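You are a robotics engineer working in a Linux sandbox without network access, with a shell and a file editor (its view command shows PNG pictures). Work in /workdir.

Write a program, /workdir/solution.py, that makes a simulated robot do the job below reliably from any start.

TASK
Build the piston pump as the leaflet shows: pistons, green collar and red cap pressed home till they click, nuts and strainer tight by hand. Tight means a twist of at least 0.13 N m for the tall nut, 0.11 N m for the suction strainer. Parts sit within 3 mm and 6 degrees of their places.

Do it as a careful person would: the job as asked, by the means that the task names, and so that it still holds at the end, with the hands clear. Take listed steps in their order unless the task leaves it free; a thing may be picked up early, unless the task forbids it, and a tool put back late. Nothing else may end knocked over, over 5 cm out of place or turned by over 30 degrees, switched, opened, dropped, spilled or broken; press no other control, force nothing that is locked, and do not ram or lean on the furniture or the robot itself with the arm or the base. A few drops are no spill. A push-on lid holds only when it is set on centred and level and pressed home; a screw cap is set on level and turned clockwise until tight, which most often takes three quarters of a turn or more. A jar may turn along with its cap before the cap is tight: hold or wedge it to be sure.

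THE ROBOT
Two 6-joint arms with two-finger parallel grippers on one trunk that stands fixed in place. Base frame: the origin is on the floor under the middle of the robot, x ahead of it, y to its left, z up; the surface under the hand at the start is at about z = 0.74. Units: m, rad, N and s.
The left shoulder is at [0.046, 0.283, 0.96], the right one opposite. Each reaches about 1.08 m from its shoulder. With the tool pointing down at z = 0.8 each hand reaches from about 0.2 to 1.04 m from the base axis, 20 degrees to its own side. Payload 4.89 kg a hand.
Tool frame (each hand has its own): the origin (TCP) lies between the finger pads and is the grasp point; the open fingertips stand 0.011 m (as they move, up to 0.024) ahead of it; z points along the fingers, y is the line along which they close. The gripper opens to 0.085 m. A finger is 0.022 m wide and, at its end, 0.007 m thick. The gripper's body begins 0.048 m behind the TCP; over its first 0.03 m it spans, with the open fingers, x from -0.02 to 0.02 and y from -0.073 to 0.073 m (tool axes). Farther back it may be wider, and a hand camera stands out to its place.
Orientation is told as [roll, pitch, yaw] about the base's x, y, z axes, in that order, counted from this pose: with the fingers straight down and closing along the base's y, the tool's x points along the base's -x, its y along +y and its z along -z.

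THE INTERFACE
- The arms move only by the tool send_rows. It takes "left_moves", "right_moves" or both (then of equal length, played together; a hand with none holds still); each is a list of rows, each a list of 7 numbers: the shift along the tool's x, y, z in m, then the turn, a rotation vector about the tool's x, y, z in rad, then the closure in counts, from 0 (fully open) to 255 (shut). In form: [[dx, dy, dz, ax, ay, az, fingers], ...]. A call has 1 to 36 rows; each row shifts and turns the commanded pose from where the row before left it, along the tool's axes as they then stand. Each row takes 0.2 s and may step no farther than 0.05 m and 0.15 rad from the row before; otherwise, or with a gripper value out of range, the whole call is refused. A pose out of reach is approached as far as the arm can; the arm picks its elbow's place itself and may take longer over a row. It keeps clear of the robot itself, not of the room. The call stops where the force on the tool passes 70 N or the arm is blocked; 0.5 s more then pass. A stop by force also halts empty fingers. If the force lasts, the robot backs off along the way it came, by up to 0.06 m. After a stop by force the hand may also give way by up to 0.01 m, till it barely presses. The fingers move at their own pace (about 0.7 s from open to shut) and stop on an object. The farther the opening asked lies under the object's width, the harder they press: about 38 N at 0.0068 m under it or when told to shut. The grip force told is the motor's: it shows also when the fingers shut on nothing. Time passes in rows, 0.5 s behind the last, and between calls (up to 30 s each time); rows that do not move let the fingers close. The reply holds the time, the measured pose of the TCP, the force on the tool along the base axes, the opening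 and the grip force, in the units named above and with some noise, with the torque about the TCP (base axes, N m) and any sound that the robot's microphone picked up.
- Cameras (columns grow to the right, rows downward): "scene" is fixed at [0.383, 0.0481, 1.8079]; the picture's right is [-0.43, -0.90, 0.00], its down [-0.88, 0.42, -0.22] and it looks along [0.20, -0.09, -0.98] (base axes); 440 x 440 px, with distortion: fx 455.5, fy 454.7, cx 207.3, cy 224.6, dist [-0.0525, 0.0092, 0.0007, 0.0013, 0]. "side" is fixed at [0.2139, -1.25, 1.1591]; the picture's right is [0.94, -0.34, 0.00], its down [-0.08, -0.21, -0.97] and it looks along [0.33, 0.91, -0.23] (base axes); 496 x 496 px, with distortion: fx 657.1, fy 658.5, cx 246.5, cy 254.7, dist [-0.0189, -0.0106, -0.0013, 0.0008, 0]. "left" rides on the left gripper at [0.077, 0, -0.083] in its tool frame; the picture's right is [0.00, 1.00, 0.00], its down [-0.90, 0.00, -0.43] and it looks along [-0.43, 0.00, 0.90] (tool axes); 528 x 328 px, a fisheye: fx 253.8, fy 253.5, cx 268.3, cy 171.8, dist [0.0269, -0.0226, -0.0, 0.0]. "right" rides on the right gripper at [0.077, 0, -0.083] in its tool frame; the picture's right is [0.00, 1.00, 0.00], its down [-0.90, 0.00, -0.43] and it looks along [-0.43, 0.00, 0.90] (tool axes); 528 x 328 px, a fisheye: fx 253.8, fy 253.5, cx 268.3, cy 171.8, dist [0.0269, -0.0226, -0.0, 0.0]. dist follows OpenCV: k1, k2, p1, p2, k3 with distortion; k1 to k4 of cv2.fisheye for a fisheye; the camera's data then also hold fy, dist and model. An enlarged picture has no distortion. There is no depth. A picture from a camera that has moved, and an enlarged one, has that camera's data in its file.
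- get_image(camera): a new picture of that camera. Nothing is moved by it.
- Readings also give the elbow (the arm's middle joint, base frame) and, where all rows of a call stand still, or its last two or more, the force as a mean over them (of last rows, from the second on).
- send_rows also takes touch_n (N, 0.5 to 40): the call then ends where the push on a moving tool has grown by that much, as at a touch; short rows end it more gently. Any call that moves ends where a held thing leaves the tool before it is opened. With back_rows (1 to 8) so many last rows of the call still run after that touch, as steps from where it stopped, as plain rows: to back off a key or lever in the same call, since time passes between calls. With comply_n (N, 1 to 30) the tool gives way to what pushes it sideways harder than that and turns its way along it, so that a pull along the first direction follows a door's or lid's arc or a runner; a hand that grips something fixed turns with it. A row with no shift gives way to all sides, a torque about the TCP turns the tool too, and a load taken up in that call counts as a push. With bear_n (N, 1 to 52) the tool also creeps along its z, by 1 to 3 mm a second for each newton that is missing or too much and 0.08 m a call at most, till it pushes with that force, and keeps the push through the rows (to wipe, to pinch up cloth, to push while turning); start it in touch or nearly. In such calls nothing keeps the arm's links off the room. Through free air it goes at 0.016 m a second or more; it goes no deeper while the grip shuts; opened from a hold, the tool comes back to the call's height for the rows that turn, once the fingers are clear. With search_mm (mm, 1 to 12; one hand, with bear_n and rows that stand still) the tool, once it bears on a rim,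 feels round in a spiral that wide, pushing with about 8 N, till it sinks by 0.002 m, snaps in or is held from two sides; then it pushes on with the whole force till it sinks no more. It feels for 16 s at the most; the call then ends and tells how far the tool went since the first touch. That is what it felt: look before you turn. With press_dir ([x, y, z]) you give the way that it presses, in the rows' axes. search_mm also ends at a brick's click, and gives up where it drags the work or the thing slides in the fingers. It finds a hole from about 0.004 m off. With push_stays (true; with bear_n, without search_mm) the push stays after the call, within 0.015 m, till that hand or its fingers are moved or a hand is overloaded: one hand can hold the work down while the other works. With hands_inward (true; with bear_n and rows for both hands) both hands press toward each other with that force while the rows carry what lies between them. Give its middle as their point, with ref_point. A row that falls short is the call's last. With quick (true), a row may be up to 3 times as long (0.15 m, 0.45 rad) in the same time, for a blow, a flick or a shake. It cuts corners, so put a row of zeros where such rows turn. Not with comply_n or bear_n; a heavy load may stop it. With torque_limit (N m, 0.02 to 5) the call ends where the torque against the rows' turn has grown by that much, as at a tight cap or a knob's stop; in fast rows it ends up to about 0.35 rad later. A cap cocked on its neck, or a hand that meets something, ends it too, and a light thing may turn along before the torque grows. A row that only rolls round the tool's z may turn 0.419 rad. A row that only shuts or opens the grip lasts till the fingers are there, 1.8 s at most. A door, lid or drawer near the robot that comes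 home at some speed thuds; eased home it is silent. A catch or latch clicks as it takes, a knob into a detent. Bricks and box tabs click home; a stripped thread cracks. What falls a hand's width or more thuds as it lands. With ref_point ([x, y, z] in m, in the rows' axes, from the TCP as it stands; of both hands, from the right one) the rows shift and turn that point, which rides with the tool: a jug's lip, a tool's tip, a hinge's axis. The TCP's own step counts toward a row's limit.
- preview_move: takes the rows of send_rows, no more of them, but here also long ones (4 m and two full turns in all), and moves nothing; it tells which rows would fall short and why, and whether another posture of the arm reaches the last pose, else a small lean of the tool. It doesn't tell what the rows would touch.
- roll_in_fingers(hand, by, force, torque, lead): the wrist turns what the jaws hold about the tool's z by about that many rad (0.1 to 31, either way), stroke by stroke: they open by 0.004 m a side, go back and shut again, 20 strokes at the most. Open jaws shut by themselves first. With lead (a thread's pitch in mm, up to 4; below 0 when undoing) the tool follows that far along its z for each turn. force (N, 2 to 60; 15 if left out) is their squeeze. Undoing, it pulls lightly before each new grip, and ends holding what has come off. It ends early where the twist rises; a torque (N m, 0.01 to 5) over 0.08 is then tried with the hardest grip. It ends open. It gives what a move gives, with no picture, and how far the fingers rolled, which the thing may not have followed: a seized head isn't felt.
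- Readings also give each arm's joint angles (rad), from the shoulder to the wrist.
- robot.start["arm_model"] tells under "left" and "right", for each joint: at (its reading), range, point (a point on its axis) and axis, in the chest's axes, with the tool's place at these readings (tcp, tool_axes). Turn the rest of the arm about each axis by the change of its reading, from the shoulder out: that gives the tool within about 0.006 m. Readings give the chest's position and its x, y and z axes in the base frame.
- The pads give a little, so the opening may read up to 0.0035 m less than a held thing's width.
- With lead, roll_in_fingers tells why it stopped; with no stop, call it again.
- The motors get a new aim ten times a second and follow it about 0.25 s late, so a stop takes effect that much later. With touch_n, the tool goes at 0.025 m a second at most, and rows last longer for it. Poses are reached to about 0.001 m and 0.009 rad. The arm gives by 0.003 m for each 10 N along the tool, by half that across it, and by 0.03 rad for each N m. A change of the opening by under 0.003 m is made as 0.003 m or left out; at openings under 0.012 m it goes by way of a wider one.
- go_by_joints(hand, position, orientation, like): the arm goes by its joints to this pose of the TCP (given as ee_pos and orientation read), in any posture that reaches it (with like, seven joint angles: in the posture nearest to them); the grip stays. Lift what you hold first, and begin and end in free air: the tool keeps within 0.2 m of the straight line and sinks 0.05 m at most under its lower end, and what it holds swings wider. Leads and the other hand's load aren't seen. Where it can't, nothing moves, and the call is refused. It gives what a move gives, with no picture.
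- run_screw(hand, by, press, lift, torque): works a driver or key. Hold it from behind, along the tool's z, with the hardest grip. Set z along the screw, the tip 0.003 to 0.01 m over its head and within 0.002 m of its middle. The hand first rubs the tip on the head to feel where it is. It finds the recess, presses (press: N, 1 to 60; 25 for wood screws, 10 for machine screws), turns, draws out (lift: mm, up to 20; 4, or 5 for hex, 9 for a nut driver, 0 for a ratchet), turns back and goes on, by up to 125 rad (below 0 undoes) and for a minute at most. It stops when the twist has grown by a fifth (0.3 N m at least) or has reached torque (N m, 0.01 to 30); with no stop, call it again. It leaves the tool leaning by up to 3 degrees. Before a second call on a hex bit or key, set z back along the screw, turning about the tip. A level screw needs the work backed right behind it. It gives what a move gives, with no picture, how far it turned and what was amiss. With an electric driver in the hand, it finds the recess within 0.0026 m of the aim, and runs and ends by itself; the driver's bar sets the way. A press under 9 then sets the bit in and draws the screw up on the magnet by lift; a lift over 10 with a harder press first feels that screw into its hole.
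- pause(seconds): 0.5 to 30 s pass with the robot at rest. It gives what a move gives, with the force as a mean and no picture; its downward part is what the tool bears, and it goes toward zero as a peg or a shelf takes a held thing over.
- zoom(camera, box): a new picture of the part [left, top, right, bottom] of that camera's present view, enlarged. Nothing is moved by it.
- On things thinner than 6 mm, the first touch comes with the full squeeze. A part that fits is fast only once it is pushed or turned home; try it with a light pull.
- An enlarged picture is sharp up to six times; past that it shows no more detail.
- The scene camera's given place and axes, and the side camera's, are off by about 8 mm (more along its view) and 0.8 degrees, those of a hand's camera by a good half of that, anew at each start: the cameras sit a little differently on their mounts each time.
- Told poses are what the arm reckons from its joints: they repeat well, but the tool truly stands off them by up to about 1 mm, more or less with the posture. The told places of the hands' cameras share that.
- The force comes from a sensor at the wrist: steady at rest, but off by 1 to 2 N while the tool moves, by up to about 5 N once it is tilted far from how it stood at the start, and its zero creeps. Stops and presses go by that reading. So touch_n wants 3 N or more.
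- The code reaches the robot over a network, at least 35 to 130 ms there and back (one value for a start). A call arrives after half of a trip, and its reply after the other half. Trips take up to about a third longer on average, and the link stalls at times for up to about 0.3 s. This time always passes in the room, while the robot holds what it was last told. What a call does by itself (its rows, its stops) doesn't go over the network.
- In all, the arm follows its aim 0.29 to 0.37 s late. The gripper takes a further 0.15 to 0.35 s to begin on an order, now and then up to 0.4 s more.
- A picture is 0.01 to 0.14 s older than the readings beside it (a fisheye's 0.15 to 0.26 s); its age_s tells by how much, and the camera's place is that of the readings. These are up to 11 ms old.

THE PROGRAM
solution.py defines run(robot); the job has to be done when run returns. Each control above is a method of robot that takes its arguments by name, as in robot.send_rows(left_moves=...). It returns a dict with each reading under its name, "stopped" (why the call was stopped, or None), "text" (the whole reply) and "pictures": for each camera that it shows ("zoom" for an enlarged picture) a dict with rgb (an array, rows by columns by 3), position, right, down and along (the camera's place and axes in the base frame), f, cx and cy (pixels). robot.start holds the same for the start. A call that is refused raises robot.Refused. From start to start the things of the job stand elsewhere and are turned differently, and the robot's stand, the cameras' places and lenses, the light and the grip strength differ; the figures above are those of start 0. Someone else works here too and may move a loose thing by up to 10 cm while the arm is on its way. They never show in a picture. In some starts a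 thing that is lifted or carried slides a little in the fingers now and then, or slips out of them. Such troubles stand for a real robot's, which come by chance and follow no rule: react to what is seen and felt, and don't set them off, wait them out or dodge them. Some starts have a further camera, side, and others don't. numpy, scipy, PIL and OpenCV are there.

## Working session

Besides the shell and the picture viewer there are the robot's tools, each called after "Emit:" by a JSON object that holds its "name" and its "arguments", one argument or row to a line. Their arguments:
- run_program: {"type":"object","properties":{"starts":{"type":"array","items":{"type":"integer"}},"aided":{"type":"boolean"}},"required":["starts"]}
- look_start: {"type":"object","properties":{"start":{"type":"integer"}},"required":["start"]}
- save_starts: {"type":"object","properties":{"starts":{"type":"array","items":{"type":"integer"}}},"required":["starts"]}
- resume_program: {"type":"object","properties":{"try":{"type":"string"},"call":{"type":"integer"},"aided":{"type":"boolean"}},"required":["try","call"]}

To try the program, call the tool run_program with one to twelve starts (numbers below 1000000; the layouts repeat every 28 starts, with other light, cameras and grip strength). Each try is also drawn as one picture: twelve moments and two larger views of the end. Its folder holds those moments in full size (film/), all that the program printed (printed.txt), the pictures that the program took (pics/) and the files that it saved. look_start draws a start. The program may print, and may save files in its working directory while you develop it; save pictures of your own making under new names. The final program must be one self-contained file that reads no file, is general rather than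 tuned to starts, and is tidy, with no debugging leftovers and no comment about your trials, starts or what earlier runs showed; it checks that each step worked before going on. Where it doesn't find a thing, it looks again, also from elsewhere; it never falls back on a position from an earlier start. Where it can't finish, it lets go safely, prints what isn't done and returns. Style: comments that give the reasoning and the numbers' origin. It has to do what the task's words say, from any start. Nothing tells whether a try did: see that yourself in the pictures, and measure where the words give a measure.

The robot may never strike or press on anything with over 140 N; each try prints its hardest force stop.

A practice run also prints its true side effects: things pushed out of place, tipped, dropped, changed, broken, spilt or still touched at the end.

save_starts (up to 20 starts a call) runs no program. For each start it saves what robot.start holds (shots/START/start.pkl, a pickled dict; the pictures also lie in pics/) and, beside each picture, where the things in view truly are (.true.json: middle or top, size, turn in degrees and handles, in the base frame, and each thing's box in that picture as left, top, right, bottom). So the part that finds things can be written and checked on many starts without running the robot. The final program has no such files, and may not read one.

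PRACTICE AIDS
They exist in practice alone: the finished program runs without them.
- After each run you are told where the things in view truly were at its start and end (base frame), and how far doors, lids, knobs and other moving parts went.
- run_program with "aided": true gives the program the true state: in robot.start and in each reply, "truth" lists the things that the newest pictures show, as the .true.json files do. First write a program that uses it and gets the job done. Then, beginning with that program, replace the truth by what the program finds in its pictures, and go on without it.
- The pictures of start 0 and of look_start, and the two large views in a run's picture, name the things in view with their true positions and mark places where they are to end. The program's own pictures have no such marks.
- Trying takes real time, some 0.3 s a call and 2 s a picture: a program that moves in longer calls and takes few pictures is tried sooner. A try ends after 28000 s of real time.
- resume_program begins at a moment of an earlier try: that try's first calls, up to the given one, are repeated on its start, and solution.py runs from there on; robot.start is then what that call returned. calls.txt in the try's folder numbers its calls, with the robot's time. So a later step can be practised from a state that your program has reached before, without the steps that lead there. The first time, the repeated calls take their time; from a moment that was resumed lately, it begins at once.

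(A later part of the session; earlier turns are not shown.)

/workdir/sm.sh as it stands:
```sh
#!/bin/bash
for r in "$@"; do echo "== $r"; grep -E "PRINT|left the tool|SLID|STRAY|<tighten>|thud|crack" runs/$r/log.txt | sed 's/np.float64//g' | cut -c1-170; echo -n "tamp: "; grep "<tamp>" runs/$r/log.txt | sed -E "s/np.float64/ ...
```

View /workdir/runs/044_start43/film.png

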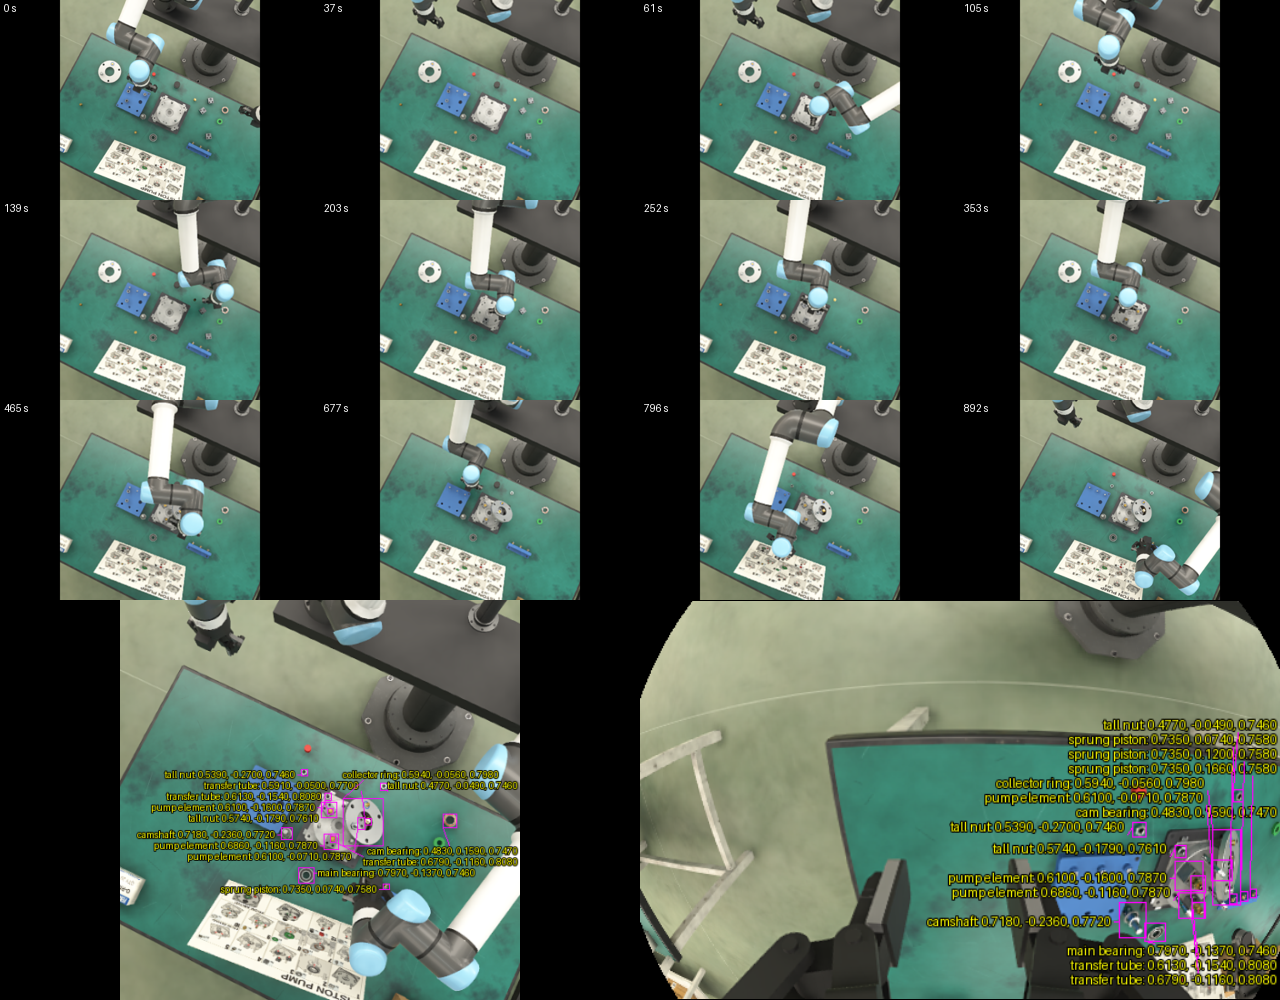

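```bash
cd /workdir && grep -E "^(480|481|483|493|497|499|500|501) " runs/044_start43/log.txt | sed -E 's/EXTRA.*//; s/ +/ /g' | cut -c1-620; grep "^cal" runs/044_start43/log.txt; f(){ grep -v -E "^[0-9]+ (pause|zoom)" runs/$1/log.txt | sed -E 's/EXTRA.*//; s/np.float64//g; s/ +/ /g; s/the force on the tool changed.*/TOUCH/; s/array//g' | cut -c1-170; }; f 044_start42 | sed -n '/DROPPED sprung/,$p' | grep -E "PRINT|touch_n|STRAY|plan|snatch|drag|####|fit@|tamp|insert|grasp|guide" | head -70
```

```text
480 left=36 c=255 | t857 at[180.5 79.7 142.4 -37. 7.1 10.2] err[ 25.5 -21.4 94.4] F[-0.1 0.2 -0.6] Tq[-0.01 -0.01 -0.01] w33.7 f36.3 || left hand out of reach, approached as far as the arm can: row 25 (row 25: joint 3 at its end (1 is at the shoulder); short by 0.0 m and 0.087 rad) 
481 left=20 c=255 | t858 at[179.5 80.8 141.8 -36.5 7.3 9.7] err[ 24.5 -20.3 93.8] F[ 0. 0.4 -0.7] Tq[-0.04 -0.01 0. ] w33.7 f36.7 || left hand out of reach, approached as far as the arm can: row 1 (row 1: joint 3 at its end (1 is at the shoulder); short by 0.001 m and 0.07 rad) 
483 left=35 c=255 | t862 at[168.9 87.4 143.5 -31.5 9.2 9.3] err[ 13.8 -13.7 95.5] F[ 0. 0.3 -0.2] Tq[-0.02 0. 0. ] w33.7 f37.1 || left hand out of reach, approached as far as the arm can: row 8 (row 8: joint 3 at its end (1 is at the shoulder); short by 0.001 m and 0.052 rad) 
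493 left=29 c=255 | t879 at[129.1 117.6 142.2 -9.1 19. 5.5] err[-26. -13.5 94.2] F[-1. -0.1 -1. ] Tq[ 0.02 -0.12 -0.03] w33.7 f36.6 || left hand out of reach, approached as far as the arm can: row 8 (row 8: joint 3 at its end (1 is at the shoulder); short by 0.002 m and 0.052 rad) 
497 left=24 c=255 | t886 at[115.8 130.4 142.4 6.5 26.9 2.6] err[-39.3 -0.6 94.4] F[-1.1 -0.5 -1.4] Tq[ 0.08 -0.1 0.01] w33.7 f36.8 || left hand out of reach, approached as far as the arm can: row 7 (row 7: joint 3 at its end (1 is at the shoulder); short by 0.003 m and 0.052 rad) 
499 left=22 c=255 | t889 at[113.7 133.5 143. 10.5 29.4 1.8] err[-41.4 2.5 95. ] F[-1.6 -0.5 -1.5] Tq[ 0.05 -0.13 0.03] w33.7 f36.4 || left hand out of reach, approached as far as the arm can: row 5 (row 5: joint 3 at its end (1 is at the shoulder); short by 0.004 m and 0.07 rad) 
500 left=3 c=255 | t890 at[113.7 133.5 143. 10.5 29.4 1.8] err[0. 0. 0.] F[-1.6 -0.6 -1.3] Tq[ 0.06 -0.14 0.02] w33.7 f36.6 || 
501 left=21 c=255 | t892 at[112.2 136. 143.6 15.3 32.1 1.8] err[-42.9 5. 95.6] F[-1.3 -0.4 -1.9] Tq[-0.02 -0.08 0.04] w33.7 f36.9 || left hand out of reach, approached as far as the arm can: row 5 (row 5: joint 3 at its end (1 is at the shoulder); short by 0.004 m and 0.07 rad) 
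cal left [ 4.55  3.54 -3.   -0.61  0.19 -0.14] [ 632.96 -115.86  737.3     0.02    0.      0.  ] [190.12 194.72 189.4 ]
cal right [ 2.72 -3.02  5.48  0.39  0.2   0.25] [ 636.09 -115.    739.98   -0.11    0.      0.  ] [192.64 191.8  183.24]
#### DROPPED sprung piston [-20. 2. 143.]
PRINT Attempt 1: test drop.
 <on_its_guide> None
 STRAY@[300, 303, 306] sprung piston 9s q 0.84 middle [-6.6 -1.5 29.8] tilt 162
 snatches sprung piston 0
 <plan> ('sprung piston', 'left', ([-150., 0., 0.]), ([ 3.96, 135.36, 26. , 175.78, 0.07, -179.07]))
311 left=4 touch_n=5.0 c=191 | t555 at[ -6.7 -2. 63.7 -150.2 -0. 0.1] err[-0.2 -0.4 -0.7] F[ 0.4 0. -0.1] Tq[ 0.01 0.05 -0.01] w21.5 f0.0 || 
PRINT Attempt 2: the sprung piston is not in the fingers as it should be.
 <on_its_guide> None
 STRAY@[327, 330, 333] sprung piston 8s q 0.95 middle [-5.4 -1. 28. ] tilt 164
 snatches sprung piston 0
 snatches sprung piston 3
 snatches sprung piston 6
 snatches sprung piston 9
 snatches sprung piston 12
 <plan> ('sprung piston', None, None, None)
337 right=13 touch_n=3 c=255 | t614 at[-4.3 0.7 63.9 29.7 -0.3 -0. ] err[1.2 1.1 2.3] F[-0.3 0. 0.1] Tq[-0.02 -0.03 0. ] w0.0 f25.9 || stopped in row 13 (right hand): TOU
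338 right=1 touch_n=15 c=255 | t615 at[-4.3 0.7 63.8 29.7 -0.3 -0. ] err[0. 0. 1.4] F[-0.8 -0.1 2.5] Tq[-0.01 -0.01 0. ] w0.0 f24.9 || 
339 right=13 touch_n=15 c=255 | t618 at[-28.8 7.1 62.1 29.7 -0.3 -0. ] err[-0.5 -0.3 -0.3] F[-0.3 0.4 0.5] Tq[-0.05 -0.05 -0.01] w0.0 f25.4 || 
 STRAY@[351, 354, 357] sprung piston 8s q 0.52 middle [ 1. -3.8 38.8] tilt 78
 STRAY@[363, 366, 369] sprung piston 9s NONE
 STRAY@[372, 375, 378] sprung piston 9s q 0.32 middle [ 3.5 16.5 84.3] tilt 126
 STRAY@[381, 384, 387] sprung piston 9s q 0.22 middle [-64.2 -22.1 70.5] tilt 162
 STRAY@[393, 396, 399] sprung piston 9s q 0.63 middle [-8.7 -0.2 30.9] tilt 147
 snatches sprung piston 0
 <plan> ('sprung piston', 'left', ([-7.5, 0. , 0. ]), ([ 16.85, 136.58, 7. , 94.72, 83.7 , -90. ]))
404 left=5 touch_n=5.0 c=190 | t780 at[-7.9 0.5 63.6 -7.5 0. 0.1] err[ 0.6 -0.3 0.1] F[ 0.6 -0.1 0.1] Tq[ 0.01 0.06 -0.01] w21.5 f0.0 || 
PRINT Attempt 3: the sprung piston is not in the fingers as it should be.
 <on_its_guide> None
 STRAY@[421, 424, 427] sprung piston 9s q 0.56 middle [-7. -3.5 33.4] tilt 162
 STRAY@[433, 436, 439] sprung piston 9s NONE
 STRAY@[442, 445, 448] sprung piston 9s q 0.33 middle [29.7 1. 56.8] tilt 164
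 STRAY@[451, 454, 457] sprung piston 9s q 0.33 middle [-62.3 -12.4 106.3] tilt 126
 STRAY@[463, 466, 469] sprung piston 8s NONE
 STRAY@[476, 479, 482] sprung piston 10s q 0.31 middle [ 1.1 -18.3 85.1] tilt 126
 STRAY@[485, 488, 491] sprung piston 10s q 0.25 middle [-244.5 -96.3 3.1] tilt 164
 STRAY@[501, 504, 507] sprung piston 10s q 0.31 middle [-260.6 209.8 57.6] tilt 161
 STRAY@[510, 513, 516] sprung piston 9s q 0.35 middle [-263.7 273.8 41.8] tilt 101
 STRAY@[519, 522, 525] sprung piston 9s q 0.45 middle [-236.9 188. 5.1] tilt 98
 fit@556 sprung piston NONE
 fit@559 sprung piston NONE
PRINT #### FAILED sprung piston time
 <plan> ('sprung piston', 'right', ([ -0.09, -17. , 0. ]), None)
 fit@579 piston rack q 0.92 in housing [110.6 234.4 -0. -0.3 0. -0. ] tilt 0
 <plan> ('sprung piston', 'right', ([ 0.16, -17. , 0. ]), None)
583 right=6 touch_n=5.0 c=189 | t1166 at[ 80.7 188.5 34.7 -0. -17.2 -0.1] err[-0.6 -0.1 -0.4] F[-0.5 0.5 0.6] Tq[-0.05 -0.01 -0.04] w21.5 f0.0 || 
585 right=6 touch_n=10 c=255 | t1169 at[ 64.3 188.8 34.3 -0. -17.2 -0. ] err[-0. 0.2 0.1] F[-0.1 0.3 0.3] Tq[-0.03 0.03 -0.05] w13.9 f35.3 || 
 <grasp> ('sprung piston', ([ 3.77, 0. , -19.92, 179.6 , 75.81, 179.82]))
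588 right=12 touch_n=7 c=255 | t1180 at[ -6.2 11.6 66.6 120. -13.8 -0.1] err[ 1. -0.9 0.2] F[ 2.6 -3.6 -0.3] Tq[-0.14 -0.17 0.01] w13.9 f34.8 || 
 <insert> ('sprung piston', 1.3)
593 right=7 touch_n=5.0 c=255 | t1187 at[ -3. 5.3 66.6 120. -4.9 -0.2] err[ 0.1 -0. -0.5] F[-0.8 0.9 -0.1] Tq[-0.1 -0.08 0.02] w0.0 f28.0 || 
594 right=14 touch_n=25 c=255 | t1190 at[ -5.1 9.4 67.2 119.8 -4.2 -0.2] err[ 8.5 -13.9 0.1] F[ 0.1 -1.9 0.1] Tq[-0.09 -0.19 0. ] w0.0 f24.9 || heard: snap / stopped in r
 <tamp> ('sprung piston', 0.7, 'snap')
PRINT #### OK sprung piston 73 s
 <plan> ('sprung piston', 'right', ([ 0.16, -17. , 0. ]), None)
 fit@605 piston rack q 0.93 in housing [109.6 234.3 -0. 0. 0. -0. ] tilt 0
 <plan> ('sprung piston', 'right', ([ 0.23, -17. , 0. ]), None)
609 right=6 touch_n=5.0 c=189 | t1213 at[ 80.3 233.8 35.3 -0.1 -16.7 0.1] err[-0.2 -0.5 0.2] F[-0.8 0.3 0.4] Tq[-0.03 -0.06 -0.04] w22.1 f0.1 || 
611 right=6 touch_n=10 c=255 | t1216 at[ 63.8 233.6 34.1 -0. -17.1 -0.1] err[ 0.3 -0.7 -0.1] F[-0.6 0.4 -0.2] Tq[-0.03 -0.05 -0.05] w13.9 f34.9 || 
 <grasp> ('sprung piston', ([ 3.39, -0.02, -20.35, -179.55, 76.33, -179.66]))
#### DROPPED sprung piston [ 18. 37. 144.]
PRINT Attempt 1: test drop.
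 <on_its_guide> None
 STRAY@[629, 632, 635] sprung piston 9s q 0.50 middle [44.2 36.5 38.1] tilt 91
 STRAY@[642, 645, 648] sprung piston 7s q 0.32 middle [40.4 16.7 82.6] tilt 143
 STRAY@[651, 654, 657] sprung piston 10s q 0.35 middle [-22.6 -10.8 77.1] tilt 161
 STRAY@[660, 663, 666] sprung piston 9s q 0.33 middle [ -9.5 46.1 113. ] tilt 126
 STRAY@[672, 675, 678] sprung piston 9s q 0.25 middle [-43.4 31.5 50.8] tilt 179
 STRAY@[681, 684, 687] sprung piston 7s q 0.30 middle [-63.4 -12.1 106.2] tilt 127
 STRAY@[697, 700, 703] sprung piston 9s q 0.26 middle [-124.1 -115.6 15.3] tilt 15
```

```bash
cd /workdir && cat src/g_cell.py
```

```text
# ------------------------------------------------------------------------- moving about the bench

def thinned(points, step):
    return np.unique(np.round(points / step), axis=0) * step


class Bench:
    """The two hands, and what they know of the things around the housing."""
    GAP = 4.                                     # between a pad and the part, before the fingers close
    # Where to look for parts, from the housing: a first round covers the mat, the rest overlap it.
    SPOTS = ([(x, y) for y in (300, 80, -170, -430) for x in (100, -110)]
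             + [(0, y) for y in (-500, -300, 0, 190, 450)] + [(230, y) for y in (350, 100, -150, -420)])

    def __init__(self, robot):
        self.hands = [Hand(robot, "left"), Hand(robot, "right")]
        self.active = self.hands[1]
        self.housing = pose((600, 0, 740))       # until it is found; the task gives the bench's height
        self.loose, self.fitted = [], []
        self.slots = set(SLOTS)                  # those of the rack that hold a piston
        self.bare, self.snags = np.zeros((0, 3)), np.zeros((0, 3))    # points of free mat; where fingers were stopped
        self.leaflet = None                      # its pose, once it has been seen
        self.vain = []                           # each (kind, point) of a close look that did not find it
        self.album = {}                          # for a spot, the hand that looked at it and what it saw

    # ---- what is in the way

    def pump(self):
        """Points on the housing, its fixture and all that has been fitted, in the housing's axes."""
        fixture = [Shape(6.).polygon(rectangle(-a, a, -a, a), z).points for a, z in ((91, 7.3), (80, 16))]
        return np.vstack([*fixture, HOUSING.points, *[apply(step.place, step.kind.shape.points) for step in self.fitted]])

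    def things(self, without=None):
        """The loose things and the pistons in the rack, but for one thing and what that holds."""
        loose = [thing for thing in self.loose if thing is not without]
        return loose + [Thing(PISTON, rack.frame @ SLOTS[y], rack.quality, rack=rack) for rack in loose if rack.kind is RACK for y in self.slots]

    def known(self, kind):
        return [thing for thing in self.things() if thing.kind is kind]

    def obstacles(self, without=None):
        """Points on top of everything that stands on the bench."""
        return np.vstack([self.snags, apply(self.housing, self.pump()), *[thing.outline for thing in self.things(without)]])

    def solids(self, housing, without=None):
        """The (shape, pose) of the pump's parts and of the loose ones."""
        return [(HOUSING, housing), *[(step.kind.shape, housing @ step.place) for step in self.fitted],
                *[(thing.kind.shape, thing.frame) for thing in self.things(without) if thing.quality > LIKELY]]

    def room(self, frame, opening, obstacles):
        """How far the hand, coming down along its fingers to this pose, keeps from the obstacles. Its outline
        was measured: fingers 22 by 8 mm for the last 6 mm, then 14 thick, widening to the knuckles; camera; body."""
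        x, y, z = apply(inverse(frame), obstacles).T
        rise = z + tip_depth(opening)
        fingers = np.max([np.abs(x) - np.interp(rise, [18, 36, 38], [11, 13.5, 19.5]),
                          np.abs(y) - opening / 2 - np.interp(rise, [5.5, 6.5, 26, 48, 75], [8, 14, 14, 31, 42]), -rise,
                          np.minimum(opening / 2 - self.GAP - np.abs(y), 40 - rise)], axis=0)
        camera = np.max([np.abs(x + 83) - 20, np.abs(y) - 20, 77 - z], axis=0)
        return float(np.min([fingers, camera, np.maximum(np.hypot(x, y) - 58, 80 - z)], initial=99))

    def bumps(self, frame):
        """Whether camera, knuckles, body or wrist come within 5 mm of the bench or the leaflet."""
        corners = [(*corner, z) for box, z in ((rectangle(-103, 0, -20, 20), 77), (rectangle(-20, 20, -70, 70), 50)) for corner in box]
        points = apply(frame, [*corners, *loop(45, 80), *loop(50, 150), *loop(60, 220)])
        hits = points[:, 2] < self.housing[2, 3] + 5
        if self.leaflet is not None:
            x, y, z = apply(inverse(self.leaflet), points).T
            hits |= (x > z * CARD_LEAN - 6) & (np.abs(y) < CARD_HALF + 5) & (z < CARD_TOP + 5)
        return hits.any()

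    def strain(self, hand, frame, opening=0., obstacles=None):
        """How awkward a pose is for the hand; infinite if it cannot be taken."""
        spare, twist = hand.posture(frame)
        spare = min(spare, hand.spare_reach(shifted(frame, UP * 50)))
        # Leaning far over towards the robot, the forearm would come down to the bench.
        folded = tilt_of(frame) > 35 * DEG and frame[0, 2] < 0.49 * np.sin(tilt_of(frame))
        if spare < 3 or abs(twist) > hand.WOUND + 3 * DEG or folded or hand.cramped(frame) or self.bumps(frame):
            return np.inf
        room = 8 if obstacles is None else min(self.room(frame, opening, obstacles), 8)
        ease = min(spare, hand.ARM - 165 - spare, 100) - 500 * hand.has_balked(frame)
        return np.inf if room < 0 else 8 - room + 2 - ease / 50 + 0.5 * abs(twist) + 0.3 * abs(yaw_of(frame))

    def around(self, point, without=None):
        """The obstacles near a point, continued down to the bench for the sake of a leaning hand."""
        tops = self.obstacles(without)
        tops = tops[np.linalg.norm((tops - point)[:, :2], axis=1) < 330]
        points = np.vstack([tops, *[thinned(tops, 3) - UP * depth for depth in range(15, 120, 15)]])
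        return points[points[:, 2] > self.housing[2, 3]]

    def travel(self, hand, goal):
        """Up, across and down, no higher than what stands on the way asks for."""
        hang, spread = 25, 75 + 300 * np.sin(max(tilt_of(hand.aim), tilt_of(goal)))
        if hand.load:
            hang, spread = max(32, length(origin(hand.load.frame))), spread + hand.load.kind.radius
        here, there = origin(hand.aim), origin(goal)
        corners = []
        for end in (here, there) if self.leaflet is not None and abs(here[1] - there[1]) > 100 else ():
            behind = apply(inverse(self.leaflet), end)[0] + 60
            if behind > 0:                       # a place beside the leaflet is left and entered from the front
                corners.append(end - behind * self.leaflet[:3, 0])
        route = [here, *corners, there]
        passed = np.vstack([np.linspace(a, b, 30) for a, b in zip(route, route[1:])])
        tops = self.obstacles()
        near = cKDTree(passed[:, :2]).query(tops[:, :2])[0] < spread
        height = max(tops[near, 2].max(initial=self.housing[2, 3]) + hang + 12, min(here[2], there[2]))
        legs = [hand.aim]
        for point, turned in zip(route, [hand.aim] * (len(route) - 1) + [goal]):
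            legs.append(hand.within_reach(shifted(turned, np.r_[point[:2], max(point[2], height)] - origin(turned)), 3))
        hand.move(*[b for a, b in zip(legs, legs[1:] + [goal]) if not np.allclose(a, b, atol=0.01)] or [goal])

    def rest(self, hand):
        """Sends a hand out of the way, high up on its own side."""
        aside = pose((400, hand.sign * 550, 1050))
        if length(origin(hand.aim) - origin(aside)) > 20:
            self.travel(hand, aside)

    def use(self, hand):
        self.rest(self.hands[hand is self.hands[0]])
        self.active = hand
        if hand.housing is not None:             # the two arms' reckonings differ by up to 3 mm
            self.housing = hand.housing

    def nearest_hand(self, frame):
        """The hand in use if it gets there with ease, else the one that has more reach to spare."""
        return max(self.hands, key=lambda hand: min(hand.spare_reach(frame), 100) + 30 * (hand is self.active)
                   + min(hand.sign * frame[1, 3] + 150, 0))

    # ---- looking

    def calibrate(self):
        """Finds the housing, and has each hand look at it from five sides."""
        right, found = self.hands[1], None
        self.use(right)
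        for x, y in ((560, -100), (560, 150), (560, -350), (400, -100)):
            right.move(right.within_reach(pose((x, y, 1110))))
            found = find_housing(right.view((148, 0, 388, 240)), self.housing[2, 3])
            if found is not None:
                break
        else:
            raise Trouble("the housing was not found")
        self.housing = found
        for hand in self.hands[::-1]:
            self.use(hand)
            middle, views = apply(self.housing, UP * DECK), []
            for yaw, slant, distance in ((0, 25.5, 240), (0, 0, 240), (75, 25.5, 220), (0, 35, 320), (-75, 25.5, 220)):
                self.travel(hand, hand.facing(middle, distance, yaw * DEG, slant * DEG))
                views.append(hand.look(middle, 190))
            hand.mount_error, hand.housing, share = calibrate(views, self.housing)
            if share < 0.6:
                raise Trouble(f"the {hand.side} camera could not be calibrated")
            deck = apply(hand.housing, np.vstack([loop(radius, DECK, 20) for radius in (30, 38, 45)]))
            hand.white = np.nanmedian(np.vstack([view.colours(deck) for view in views]), axis=0)
            self.housing = hand.housing

    def overlook(self, spot, hand=None):
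        """A picture of 0.36 m of the bench about a spot, told from the housing; with the hand that took it."""
        point = origin(self.housing) + (*spot, 0)
        # The hand stays upright, 0.32 m over the bench, and never goes farther ahead than the housing's rim.
        frame = pose(point + (min(-8, 60 - spot[0]), 0, 320))
        hand = hand or self.nearest_hand(frame)
        self.use(hand)
        self.travel(hand, hand.within_reach(frame))
        hand.open_to(85)
        return hand, hand.look(point, 360)

    def survey(self, spot, kinds, thorough=True):
        """Notes what rests on mat and tray about a spot; if thorough, also faint matches and parts that have
        fallen over."""
        hand, view = self.overlook(spot, self.album.get(spot, [None])[0])
        others = [thing.outline for thing in self.things() if (thing.rack or thing.kind not in [*kinds, TRAY]) and thing.quality > LIKELY]
        things = [thing for thing in things_in(view, kinds, [apply(hand.housing, self.pump()), *others], thorough)
                  if thing.quality > (FAINT if thorough else LIKELY) and self.worth_a_look(thing.kind, thing.middle)]
        self.loose = distinct(self.loose + things)
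        self.bare = thinned(np.vstack([self.bare, free_mat(view)]), (30, 30, 20))
        return hand, view

    def misses(self, kind, point):
        return sum(other is kind and length((point - where)[:2]) < 12 for other, where in self.vain)

    def worth_a_look(self, kind, point):
        """Not so what is printed on the leaflet, nor a place that has been searched closely twice."""
        x, y, _ = (-1, 0, 0) if self.leaflet is None else apply(inverse(self.leaflet), point)
        return (x < 5 or abs(y) > CARD_HALF) and self.misses(kind, point) < 2

    def missing(self):
        had = [thing.kind for kind in KINDS for thing in self.known(kind) if thing.quality > LIKELY]
        had += [step.kind for step in self.fitted]
        return [kind for kind in KINDS if had.count(kind) < kind.count]

    def take_stock(self):
        for aside in (0, 130, -130):
            if self.leaflet is None:
                near = origin(self.housing) + (210, aside, 0)
                self.travel(self.active, self.active.facing(near, 540, 0))
                self.leaflet = find_leaflet(self.active.look(near, 750), near)
        for spot in self.SPOTS[:8]:
            self.album[spot] = self.survey(spot, [kind for kind in KINDS if kind is not PISTON], thorough=False)
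        for spot in self.SPOTS[8:]:
            if self.missing():
                self.survey(spot, self.missing())
        self.album[0, 0] = self.overlook((0, 0))

    def search(self, kind, near):
        """Looks for a part that is gone: near a point first, then farther and farther from it."""
        near = tuple((near - origin(self.housing))[:2])
        for spot in [near, *sorted(self.SPOTS, key=lambda spot: (spot not in self.album, length(np.subtract(spot, near))))]:
            if kind not in self.missing():
                return
            hand, view = self.survey(spot, self.missing())
            for thing in sorted(self.known(kind), key=lambda thing: -thing.quality):
                if thing.quality <= LIKELY and kind in self.missing():
                    self.inspect(self.nearest_hand(pose(thing.middle)), thing, 0)
            if spot in self.album:               # what has come to lie on something shows as a change
                fitted = [apply(hand.housing @ step.place, step.kind.shape.points) for step in self.fitted if spot != (0, 0)]
                known = fitted + [thing.outline for thing in self.things() if thing.kind.radius < 30 and thing.quality > LIKELY]
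                for pixel in arrivals(view, self.album[spot][1], kind, known)[:3]:
                    point = view.on_level(pixel, hand.housing[2, 3] + DECK / 2)
                    if kind in self.missing() and self.worth_a_look(kind, point):
                        self.vain += [(kind, point)] * 2
                        self.examine(hand, kind, view, pixel)
        if kind is PISTON and kind in self.missing():
            self.slots = set(SLOTS)              # the rack is to be counted anew

    def examine(self, hand, kind, view, pixel):
        """Looks from three sides at what a pixel showed, and notes the part if that is it."""
        bench = hand.housing[2, 3]
        over_pump = length((view.on_level(pixel, bench + DECK) - origin(hand.housing))[:2]) < 100
        low, high = (view.on_level(pixel, bench + z) for z in (3, (100 if over_pump else 45) + kind.height / 2))
        middle, views = (low + high) / 2, []
        self.use(hand)
        for yaw, slant in ((0, 25), (-80, 28), (80, 28), (0, 5), (-40, 40), (40, 40)):
            frame = hand.facing(middle, 210 + 2 * kind.radius, yaw * DEG, slant * DEG)
            if len(views) < 3 and self.strain(hand, frame, 85, self.around(middle)) < np.inf:
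                self.travel(hand, frame)
                views.append(hand.look(middle, 80 + 2 * max(kind.radius, kind.height / 2)))
        thing = views and stray(views, kind, low, high, self.solids(hand.housing))
        if thing and thing.quality > LIKELY:
            self.loose.append(Thing(kind, thing.frame, 1., None))
            self.vain = []

    def inspect(self, hand, thing, yaw):
        """Looks closely at a part, from two sides if need be, and corrects its pose. Forgets it if it is gone."""
        kind, obstacles, found = thing.kind, self.around(thing.middle), None
        top = thing.outline[:, 2].max()
        over = [hand.within_reach(pose((*thing.middle[:2], top + 50 + 1.5 * max(kind.radius, 20) + higher), turn), 8)
                for turn in (yaw, 0) for higher in (0, 30, 60)]
        over = [frame for frame in over if self.strain(hand, frame) < np.inf and self.room(frame, 85, obstacles) > 8]
        self.use(hand)
        afar = [hand.facing(thing.middle, 250, 0, slant * DEG) for slant in (10, 25, 40)]
        for frame in over[:1] + [frame for frame in afar if not self.bumps(frame)][:1]:
            self.travel(hand, frame)
            hand.open_to(85)
            view = hand.look(thing.middle, max(85, 2.6 * kind.radius, 1.6 * kind.height))
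            found = locate(view, kind, thing.middle, thing.level, 10)
            if found and found.quality > LIKELY:
                thing.frame, thing.quality = found.frame, found.quality
                if kind is RACK:
                    self.count_pistons(view, thing)
                return True
        self.loose.remove(thing)
        self.vain.append((kind, thing.middle))
        if found and found.quality > 0.2 and self.misses(kind, thing.middle) > 1 and kind is not RACK:
            self.examine(hand, kind, view, view.project(thing.middle))       # something is there: it may lean
        return False

    def count_pistons(self, view, rack):
        """A slot that shows neither a piston's head nor what lies under it is behind a finger: it counts as before."""
        head, _ = PISTON.side.patches[0]
        full, empty = ({y for y, slot in SLOTS.items() if view.painted(rack.frame @ slot, [(head, colours)]) > 0.5}
                       for colours in ("brass", "blue mat"))
        self.slots = (self.slots - empty) | full

    def oversee(self, hand):
        """Takes a picture of the pump. The housing has some play in its fixture and shifts under a push."""
        middle = apply(hand.housing, UP * DECK)
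        self.travel(hand, hand.facing(middle, 240, 0))
        hand.open_to(85)
        view = hand.look(middle, 190)
        share, found = refine(view, HOUSING, hand.housing, [2, 2, 0, 0, 0, 0.02], others=self.solids(hand.housing)[1:])
        if share > 0.5:
            change = inverse(hand.housing) @ found
            for each in self.hands:
                each.housing = each.housing @ change
            self.housing = hand.housing
        return view
```

```bash
cd /workdir && cat src/e_hand.py
```

```text
# ------------------------------------------------------------------------------------ the hands
# A hand's axes: origin at the TCP, z up the fingers, y along their closing, the camera behind (at -x).

class Trouble(Exception):
    """A step did not work; it may on another attempt."""


class Hopeless(Exception):
    """Another attempt would only repeat this one."""


class Hand:
    FLIP = np.array([-1, 1, -1])                 # from the hand's axes to the tool's
    CAMERA = (-77, 0, 83)
    # The arm, from robot.start["arm_model"]: upper arm and forearm together, then the wrist's offsets.
    ARM, ASIDE, OUTWARD, WRIST = 817., 134., 100., 242.
    WOUND = 160 * DEG                            # the last joint has 175 degrees each way

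    def __init__(self, robot, side):
        self.robot, self.side, self.sign = robot, side, 1 if side == "left" else -1
        self.offset, self.sounds = np.zeros(3), ""
        # The told places of TCP and camera disagree by a fixed shift of about 1 mm. Everything is found
        # with the camera, so the TCP's readings are brought into line with it.
        picture = self.read(robot.start)["pictures"][side]
        self.offset = origin(camera_of(picture)) - apply(self.pose, self.CAMERA)
        self.read(robot.start)
        self.aim, self.closure = self.pose, 0    # what the robot was last told; its rows count from there
        self.arrivals = 0                        # how many free moves have confirmed that aim
        self.clear = None                        # where the last free move ended, if it did: a place to back out to
        self.balked = []                         # the goals of the free moves that did not get there
        self.load = None                         # the Grip, while it holds a part
        chest = np.array(robot.start["chest position"])
        self.base = (chest + robot.start["arm_model"][side]["point"][0]) * 1000
        self.lens = inverse(self.pose) @ camera_of(picture)
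        self.fisheye = picture["f"], np.array([picture["cx"], picture["cy"]]), np.array(picture["rgb"].shape[1::-1])
        # The calibration: the camera's true place, the colour of grey, the housing as this arm reckons.
        self.mount_error, self.white, self.housing = np.eye(4), np.ones(3), None

    def read(self, reply):
        roll, pitch, yaw = reply[self.side + "_orientation"]
        self.pose = pose(np.array(reply[self.side + "_ee_pos"]) * 1000 + self.offset, yaw, pitch, roll)
        self.opening = reply[self.side + "_grip_width"] * 1000
        self.force = length(reply[self.side + "_wrist_force"])
        self.torque = reply[self.side + "_wrist_torque"][2]       # against a clockwise turn
        self.sounds += reply.get("heard") or ""
        return reply

    # ---- what the arm can do

    def posture(self, frame):
        """The reach that the arm has to spare at this pose, and the angle of its last joint."""
        wrist = apply(frame, UP * self.WRIST) - self.base
        aside = np.arcsin(min(self.ASIDE / length(wrist[:2]), 1))
        ahead = polar(1, np.arctan2(wrist[1], wrist[0]) + self.sign * aside)
        outward = np.cross(np.cross(UP, ahead), frame[:3, 2])
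        end = wrist - self.OUTWARD * outward / length(outward)
        return self.ARM - np.hypot(end @ ahead, end[2]), np.arctan2(-outward @ frame[:3, 1], outward @ frame[:3, 0])

    def spare_reach(self, frame):
        return self.posture(frame)[0]

    def twist(self, frame):
        return self.posture(frame)[1]

    def cramped(self, frame):
        """Whether the wrist would meet the arm's own shoulder, which it does within 155 mm, or the other arm."""
        wrist = apply(frame, UP * self.WRIST)
        near = min(self.ARM - self.spare_reach(frame), length((wrist - self.base)[:2]) - 20)
        return near < 165 or (wrist[0] < 330 and self.sign * wrist[1] < -170)

    def has_balked(self, frame):
        """Whether the arm has failed to get to a pose much like this one."""
        return any(length(origin(frame) - origin(goal)) < 40 and np.abs(frame - goal)[:3, :3].max() < 0.3 for goal in self.balked)

    def within_reach(self, frame, spare=15):
        """The pose, drawn towards the arm's base or away from the trunk as far as need be."""
        inward = (self.base - origin(frame)) * [1, 1, 0]
        for _ in range(200):
            if self.spare_reach(frame) < spare:
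                frame = shifted(frame, inward * 5 / length(inward))
            elif self.cramped(frame):
                frame = shifted(frame, (5, 0, 0))
            else:
                break
        return frame

    # ---- rows

    def row(self, move=np.eye(4)):
        turn = Rotation.from_matrix(move[:3, :3]).as_rotvec()
        return [*map(float, np.r_[self.FLIP * origin(move) / 1000, self.FLIP * turn]), self.closure]

    def rows_to(self, goal, step, eased=False):
        """Rows from the aim to the goal, turning the way round that the wrist allows."""
        start, end = (np.r_[origin(frame), Rotation.from_matrix(frame[:3, :3]).as_euler("xyz")[::-1]]
                      for frame in (self.aim, goal))
        change = end - start
        change[3] += 2 * np.pi * round((self.twist(goal) - self.twist(self.aim) - change[3]) / (2 * np.pi))
        count = max(length(change[:3]) / step, np.abs(change[3:]).sum() / 0.145, 0.5)
        shares = np.linspace(0, 1, int(np.ceil(count * (1.5 if eased else 1))) + 1)
        if eased:                                # starts and ends gently, at 1.5 times the mean speed midway
            shares = shares ** 2 * (3 - 2 * shares)
        frames = [pose(now[:3], *now[3:]) for now in start + shares[:, None] * change]
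        self.aim = goal
        return [self.row(inverse(a) @ b) for a, b in zip(frames, frames[1:])]

    def spin_rows(self, angle, pace=0.41):
        """Rows that only roll round the fingers, by at most pace each."""
        count = int(np.ceil(abs(angle) / pace))
        self.aim = self.aim @ pose(yaw=angle)
        return [self.row(pose(yaw=angle / max(count, 1)))] * count

    def finger_rows(self, opening):
        closure = int(np.clip(round((85 - opening) / 0.3333), 0, 255))       # 255 counts span the 85 mm
        changed, self.closure = closure != self.closure, closure
        return [self.row()] * changed

    def send(self, rows, **options):
        """Plays the rows; returns why they were stopped, or None."""
        for first in range(0, len(rows), 36):
            reply = self.read(self.robot.send_rows(**{self.side + "_moves": rows[first:first + 36]}, **options))
            if reply["stopped"]:
                self.aim, self.arrivals = self.pose, 0
            # The pads give by up to 3.5 mm; a nut may be caught across its corners.
            if self.load and ("left the tool" in (reply["stopped"] or "") or not -4.5 < self.opening - self.load.width < 3.2):
                self.aim, self.arrivals = self.pose, 0
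                raise Trouble(f"the {self.load.kind.name} is not in the fingers as it should be")
            if reply["stopped"]:
                return reply["stopped"]
        return None

    # ---- moves

    def move(self, *goals):
        """Through free air."""
        self.clear = None
        stopped = self.send([row for goal in goals for row in self.rows_to(goal, 45, eased=True)])
        if "left the tool" in (stopped or ""):   # said also of empty fingers that had touched a part from both sides
            return self.move(*goals)
        miss = inverse(self.aim) @ self.pose
        if stopped or length(origin(miss)) > 10:
            self.aim, self.arrivals = self.pose, 0
            self.balked.append(goals[-1])
            raise Trouble(f"the {self.side} arm did not get where it was sent: {stopped or 'out of reach'}")
        # After a contact the robot's aim is not known exactly. The arm arrives within 1 mm of it, by
        # chance on either side, so the mean of the arrivals since then tells it.
        self.arrivals = min(self.arrivals + 1, 5)
        self.aim = self.aim @ nudge(np.r_[origin(miss), Rotation.from_matrix(miss[:3, :3]).as_rotvec()] / self.arrivals)
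        self.clear = goals[-1]

    def settle(self, goal):
        """Moves there, and asks once more if it stays off by more than the joints' steps or a touch explain."""
        for _ in range(3):
            self.move(goal)
            if length(origin(self.pose) - origin(goal)) < 0.9 or self.force > 7:
                return
            self.arrivals = min(self.arrivals, 1)

    def feel(self, goal, touch=5., step=1.5):
        """Goes slowly till the goal or a touch; returns how far it stayed short."""
        way = origin(goal) - origin(self.aim)
        self.send(self.rows_to(goal, step), touch_n=touch)
        return float((origin(goal) - origin(self.pose)) @ way / max(length(way), 1e-6))

    def grope(self, way):
        """Feels round in a spiral for the hole beside which the held part has come down."""
        along = self.FLIP * (self.aim[:3, :3].T @ way)
        self.send([self.row()] * 8, bear_n=9, search_mm=3.5, press_dir=[float(v) for v in along])
        self.aim, self.arrivals = self.pose, 0

    def turn(self, angle, pace, **options):
        """Turns clockwise round the fingers; returns how far it got."""
        before = self.twist(self.pose)
        self.send(self.spin_rows(-angle, pace), **options)
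        return before - self.twist(self.pose)

    def unscrew(self):
        """Ends holding what has come off."""
        self.read(self.robot.roll_in_fingers(hand=self.side, by=-31, lead=-1.5, force=30))
        self.aim, self.arrivals, self.closure = self.pose, 0, 255

    def open_to(self, opening):
        self.send(self.finger_rows(opening))

    def let_go(self):
        """Opens just enough to free the load, and draws the fingers back along themselves."""
        grip, self.load = self.load, None
        self.open_to(grip.width + 7)
        self.move(self.aim @ pose(UP * grip.rise()))

    # ---- the camera

    def view(self, box):
        self.read(self.robot.pause(seconds=0.5))                  # a picture is up to 0.26 s old
        picture = self.robot.zoom(camera=self.side, box=[int(round(v)) for v in box])["pictures"]["zoom"]
        return View(picture, self.pose, self.opening, self.mount_error, self.white, self.housing)

    def look(self, point, size):
        """An enlarged picture that spans size mm about the point."""
        f, centre, pixels = self.fisheye
        x, y, z = apply(inverse(self.pose @ self.lens @ self.mount_error), point)
        middle = centre + f * np.arctan2(np.hypot(x, y), z) * np.array([x, y]) / max(np.hypot(x, y), 1e-6)
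        half = np.clip(f * np.arctan(size / 2 / length([x, y, z])), 44, 150)       # 44: six times enlarged
        middle = np.clip(middle, half, pixels - half)
        return self.view([*(middle - half), *(middle + half)])

    def facing(self, point, distance, yaw, slant=25.5 * DEG):
        """The pose in which the camera looks at the point, so much off the vertical."""
        frame = pose(yaw=yaw, pitch=25.5 * DEG - slant)
        return self.within_reach(shifted(frame, point - apply(frame @ self.lens, UP * distance)))
```

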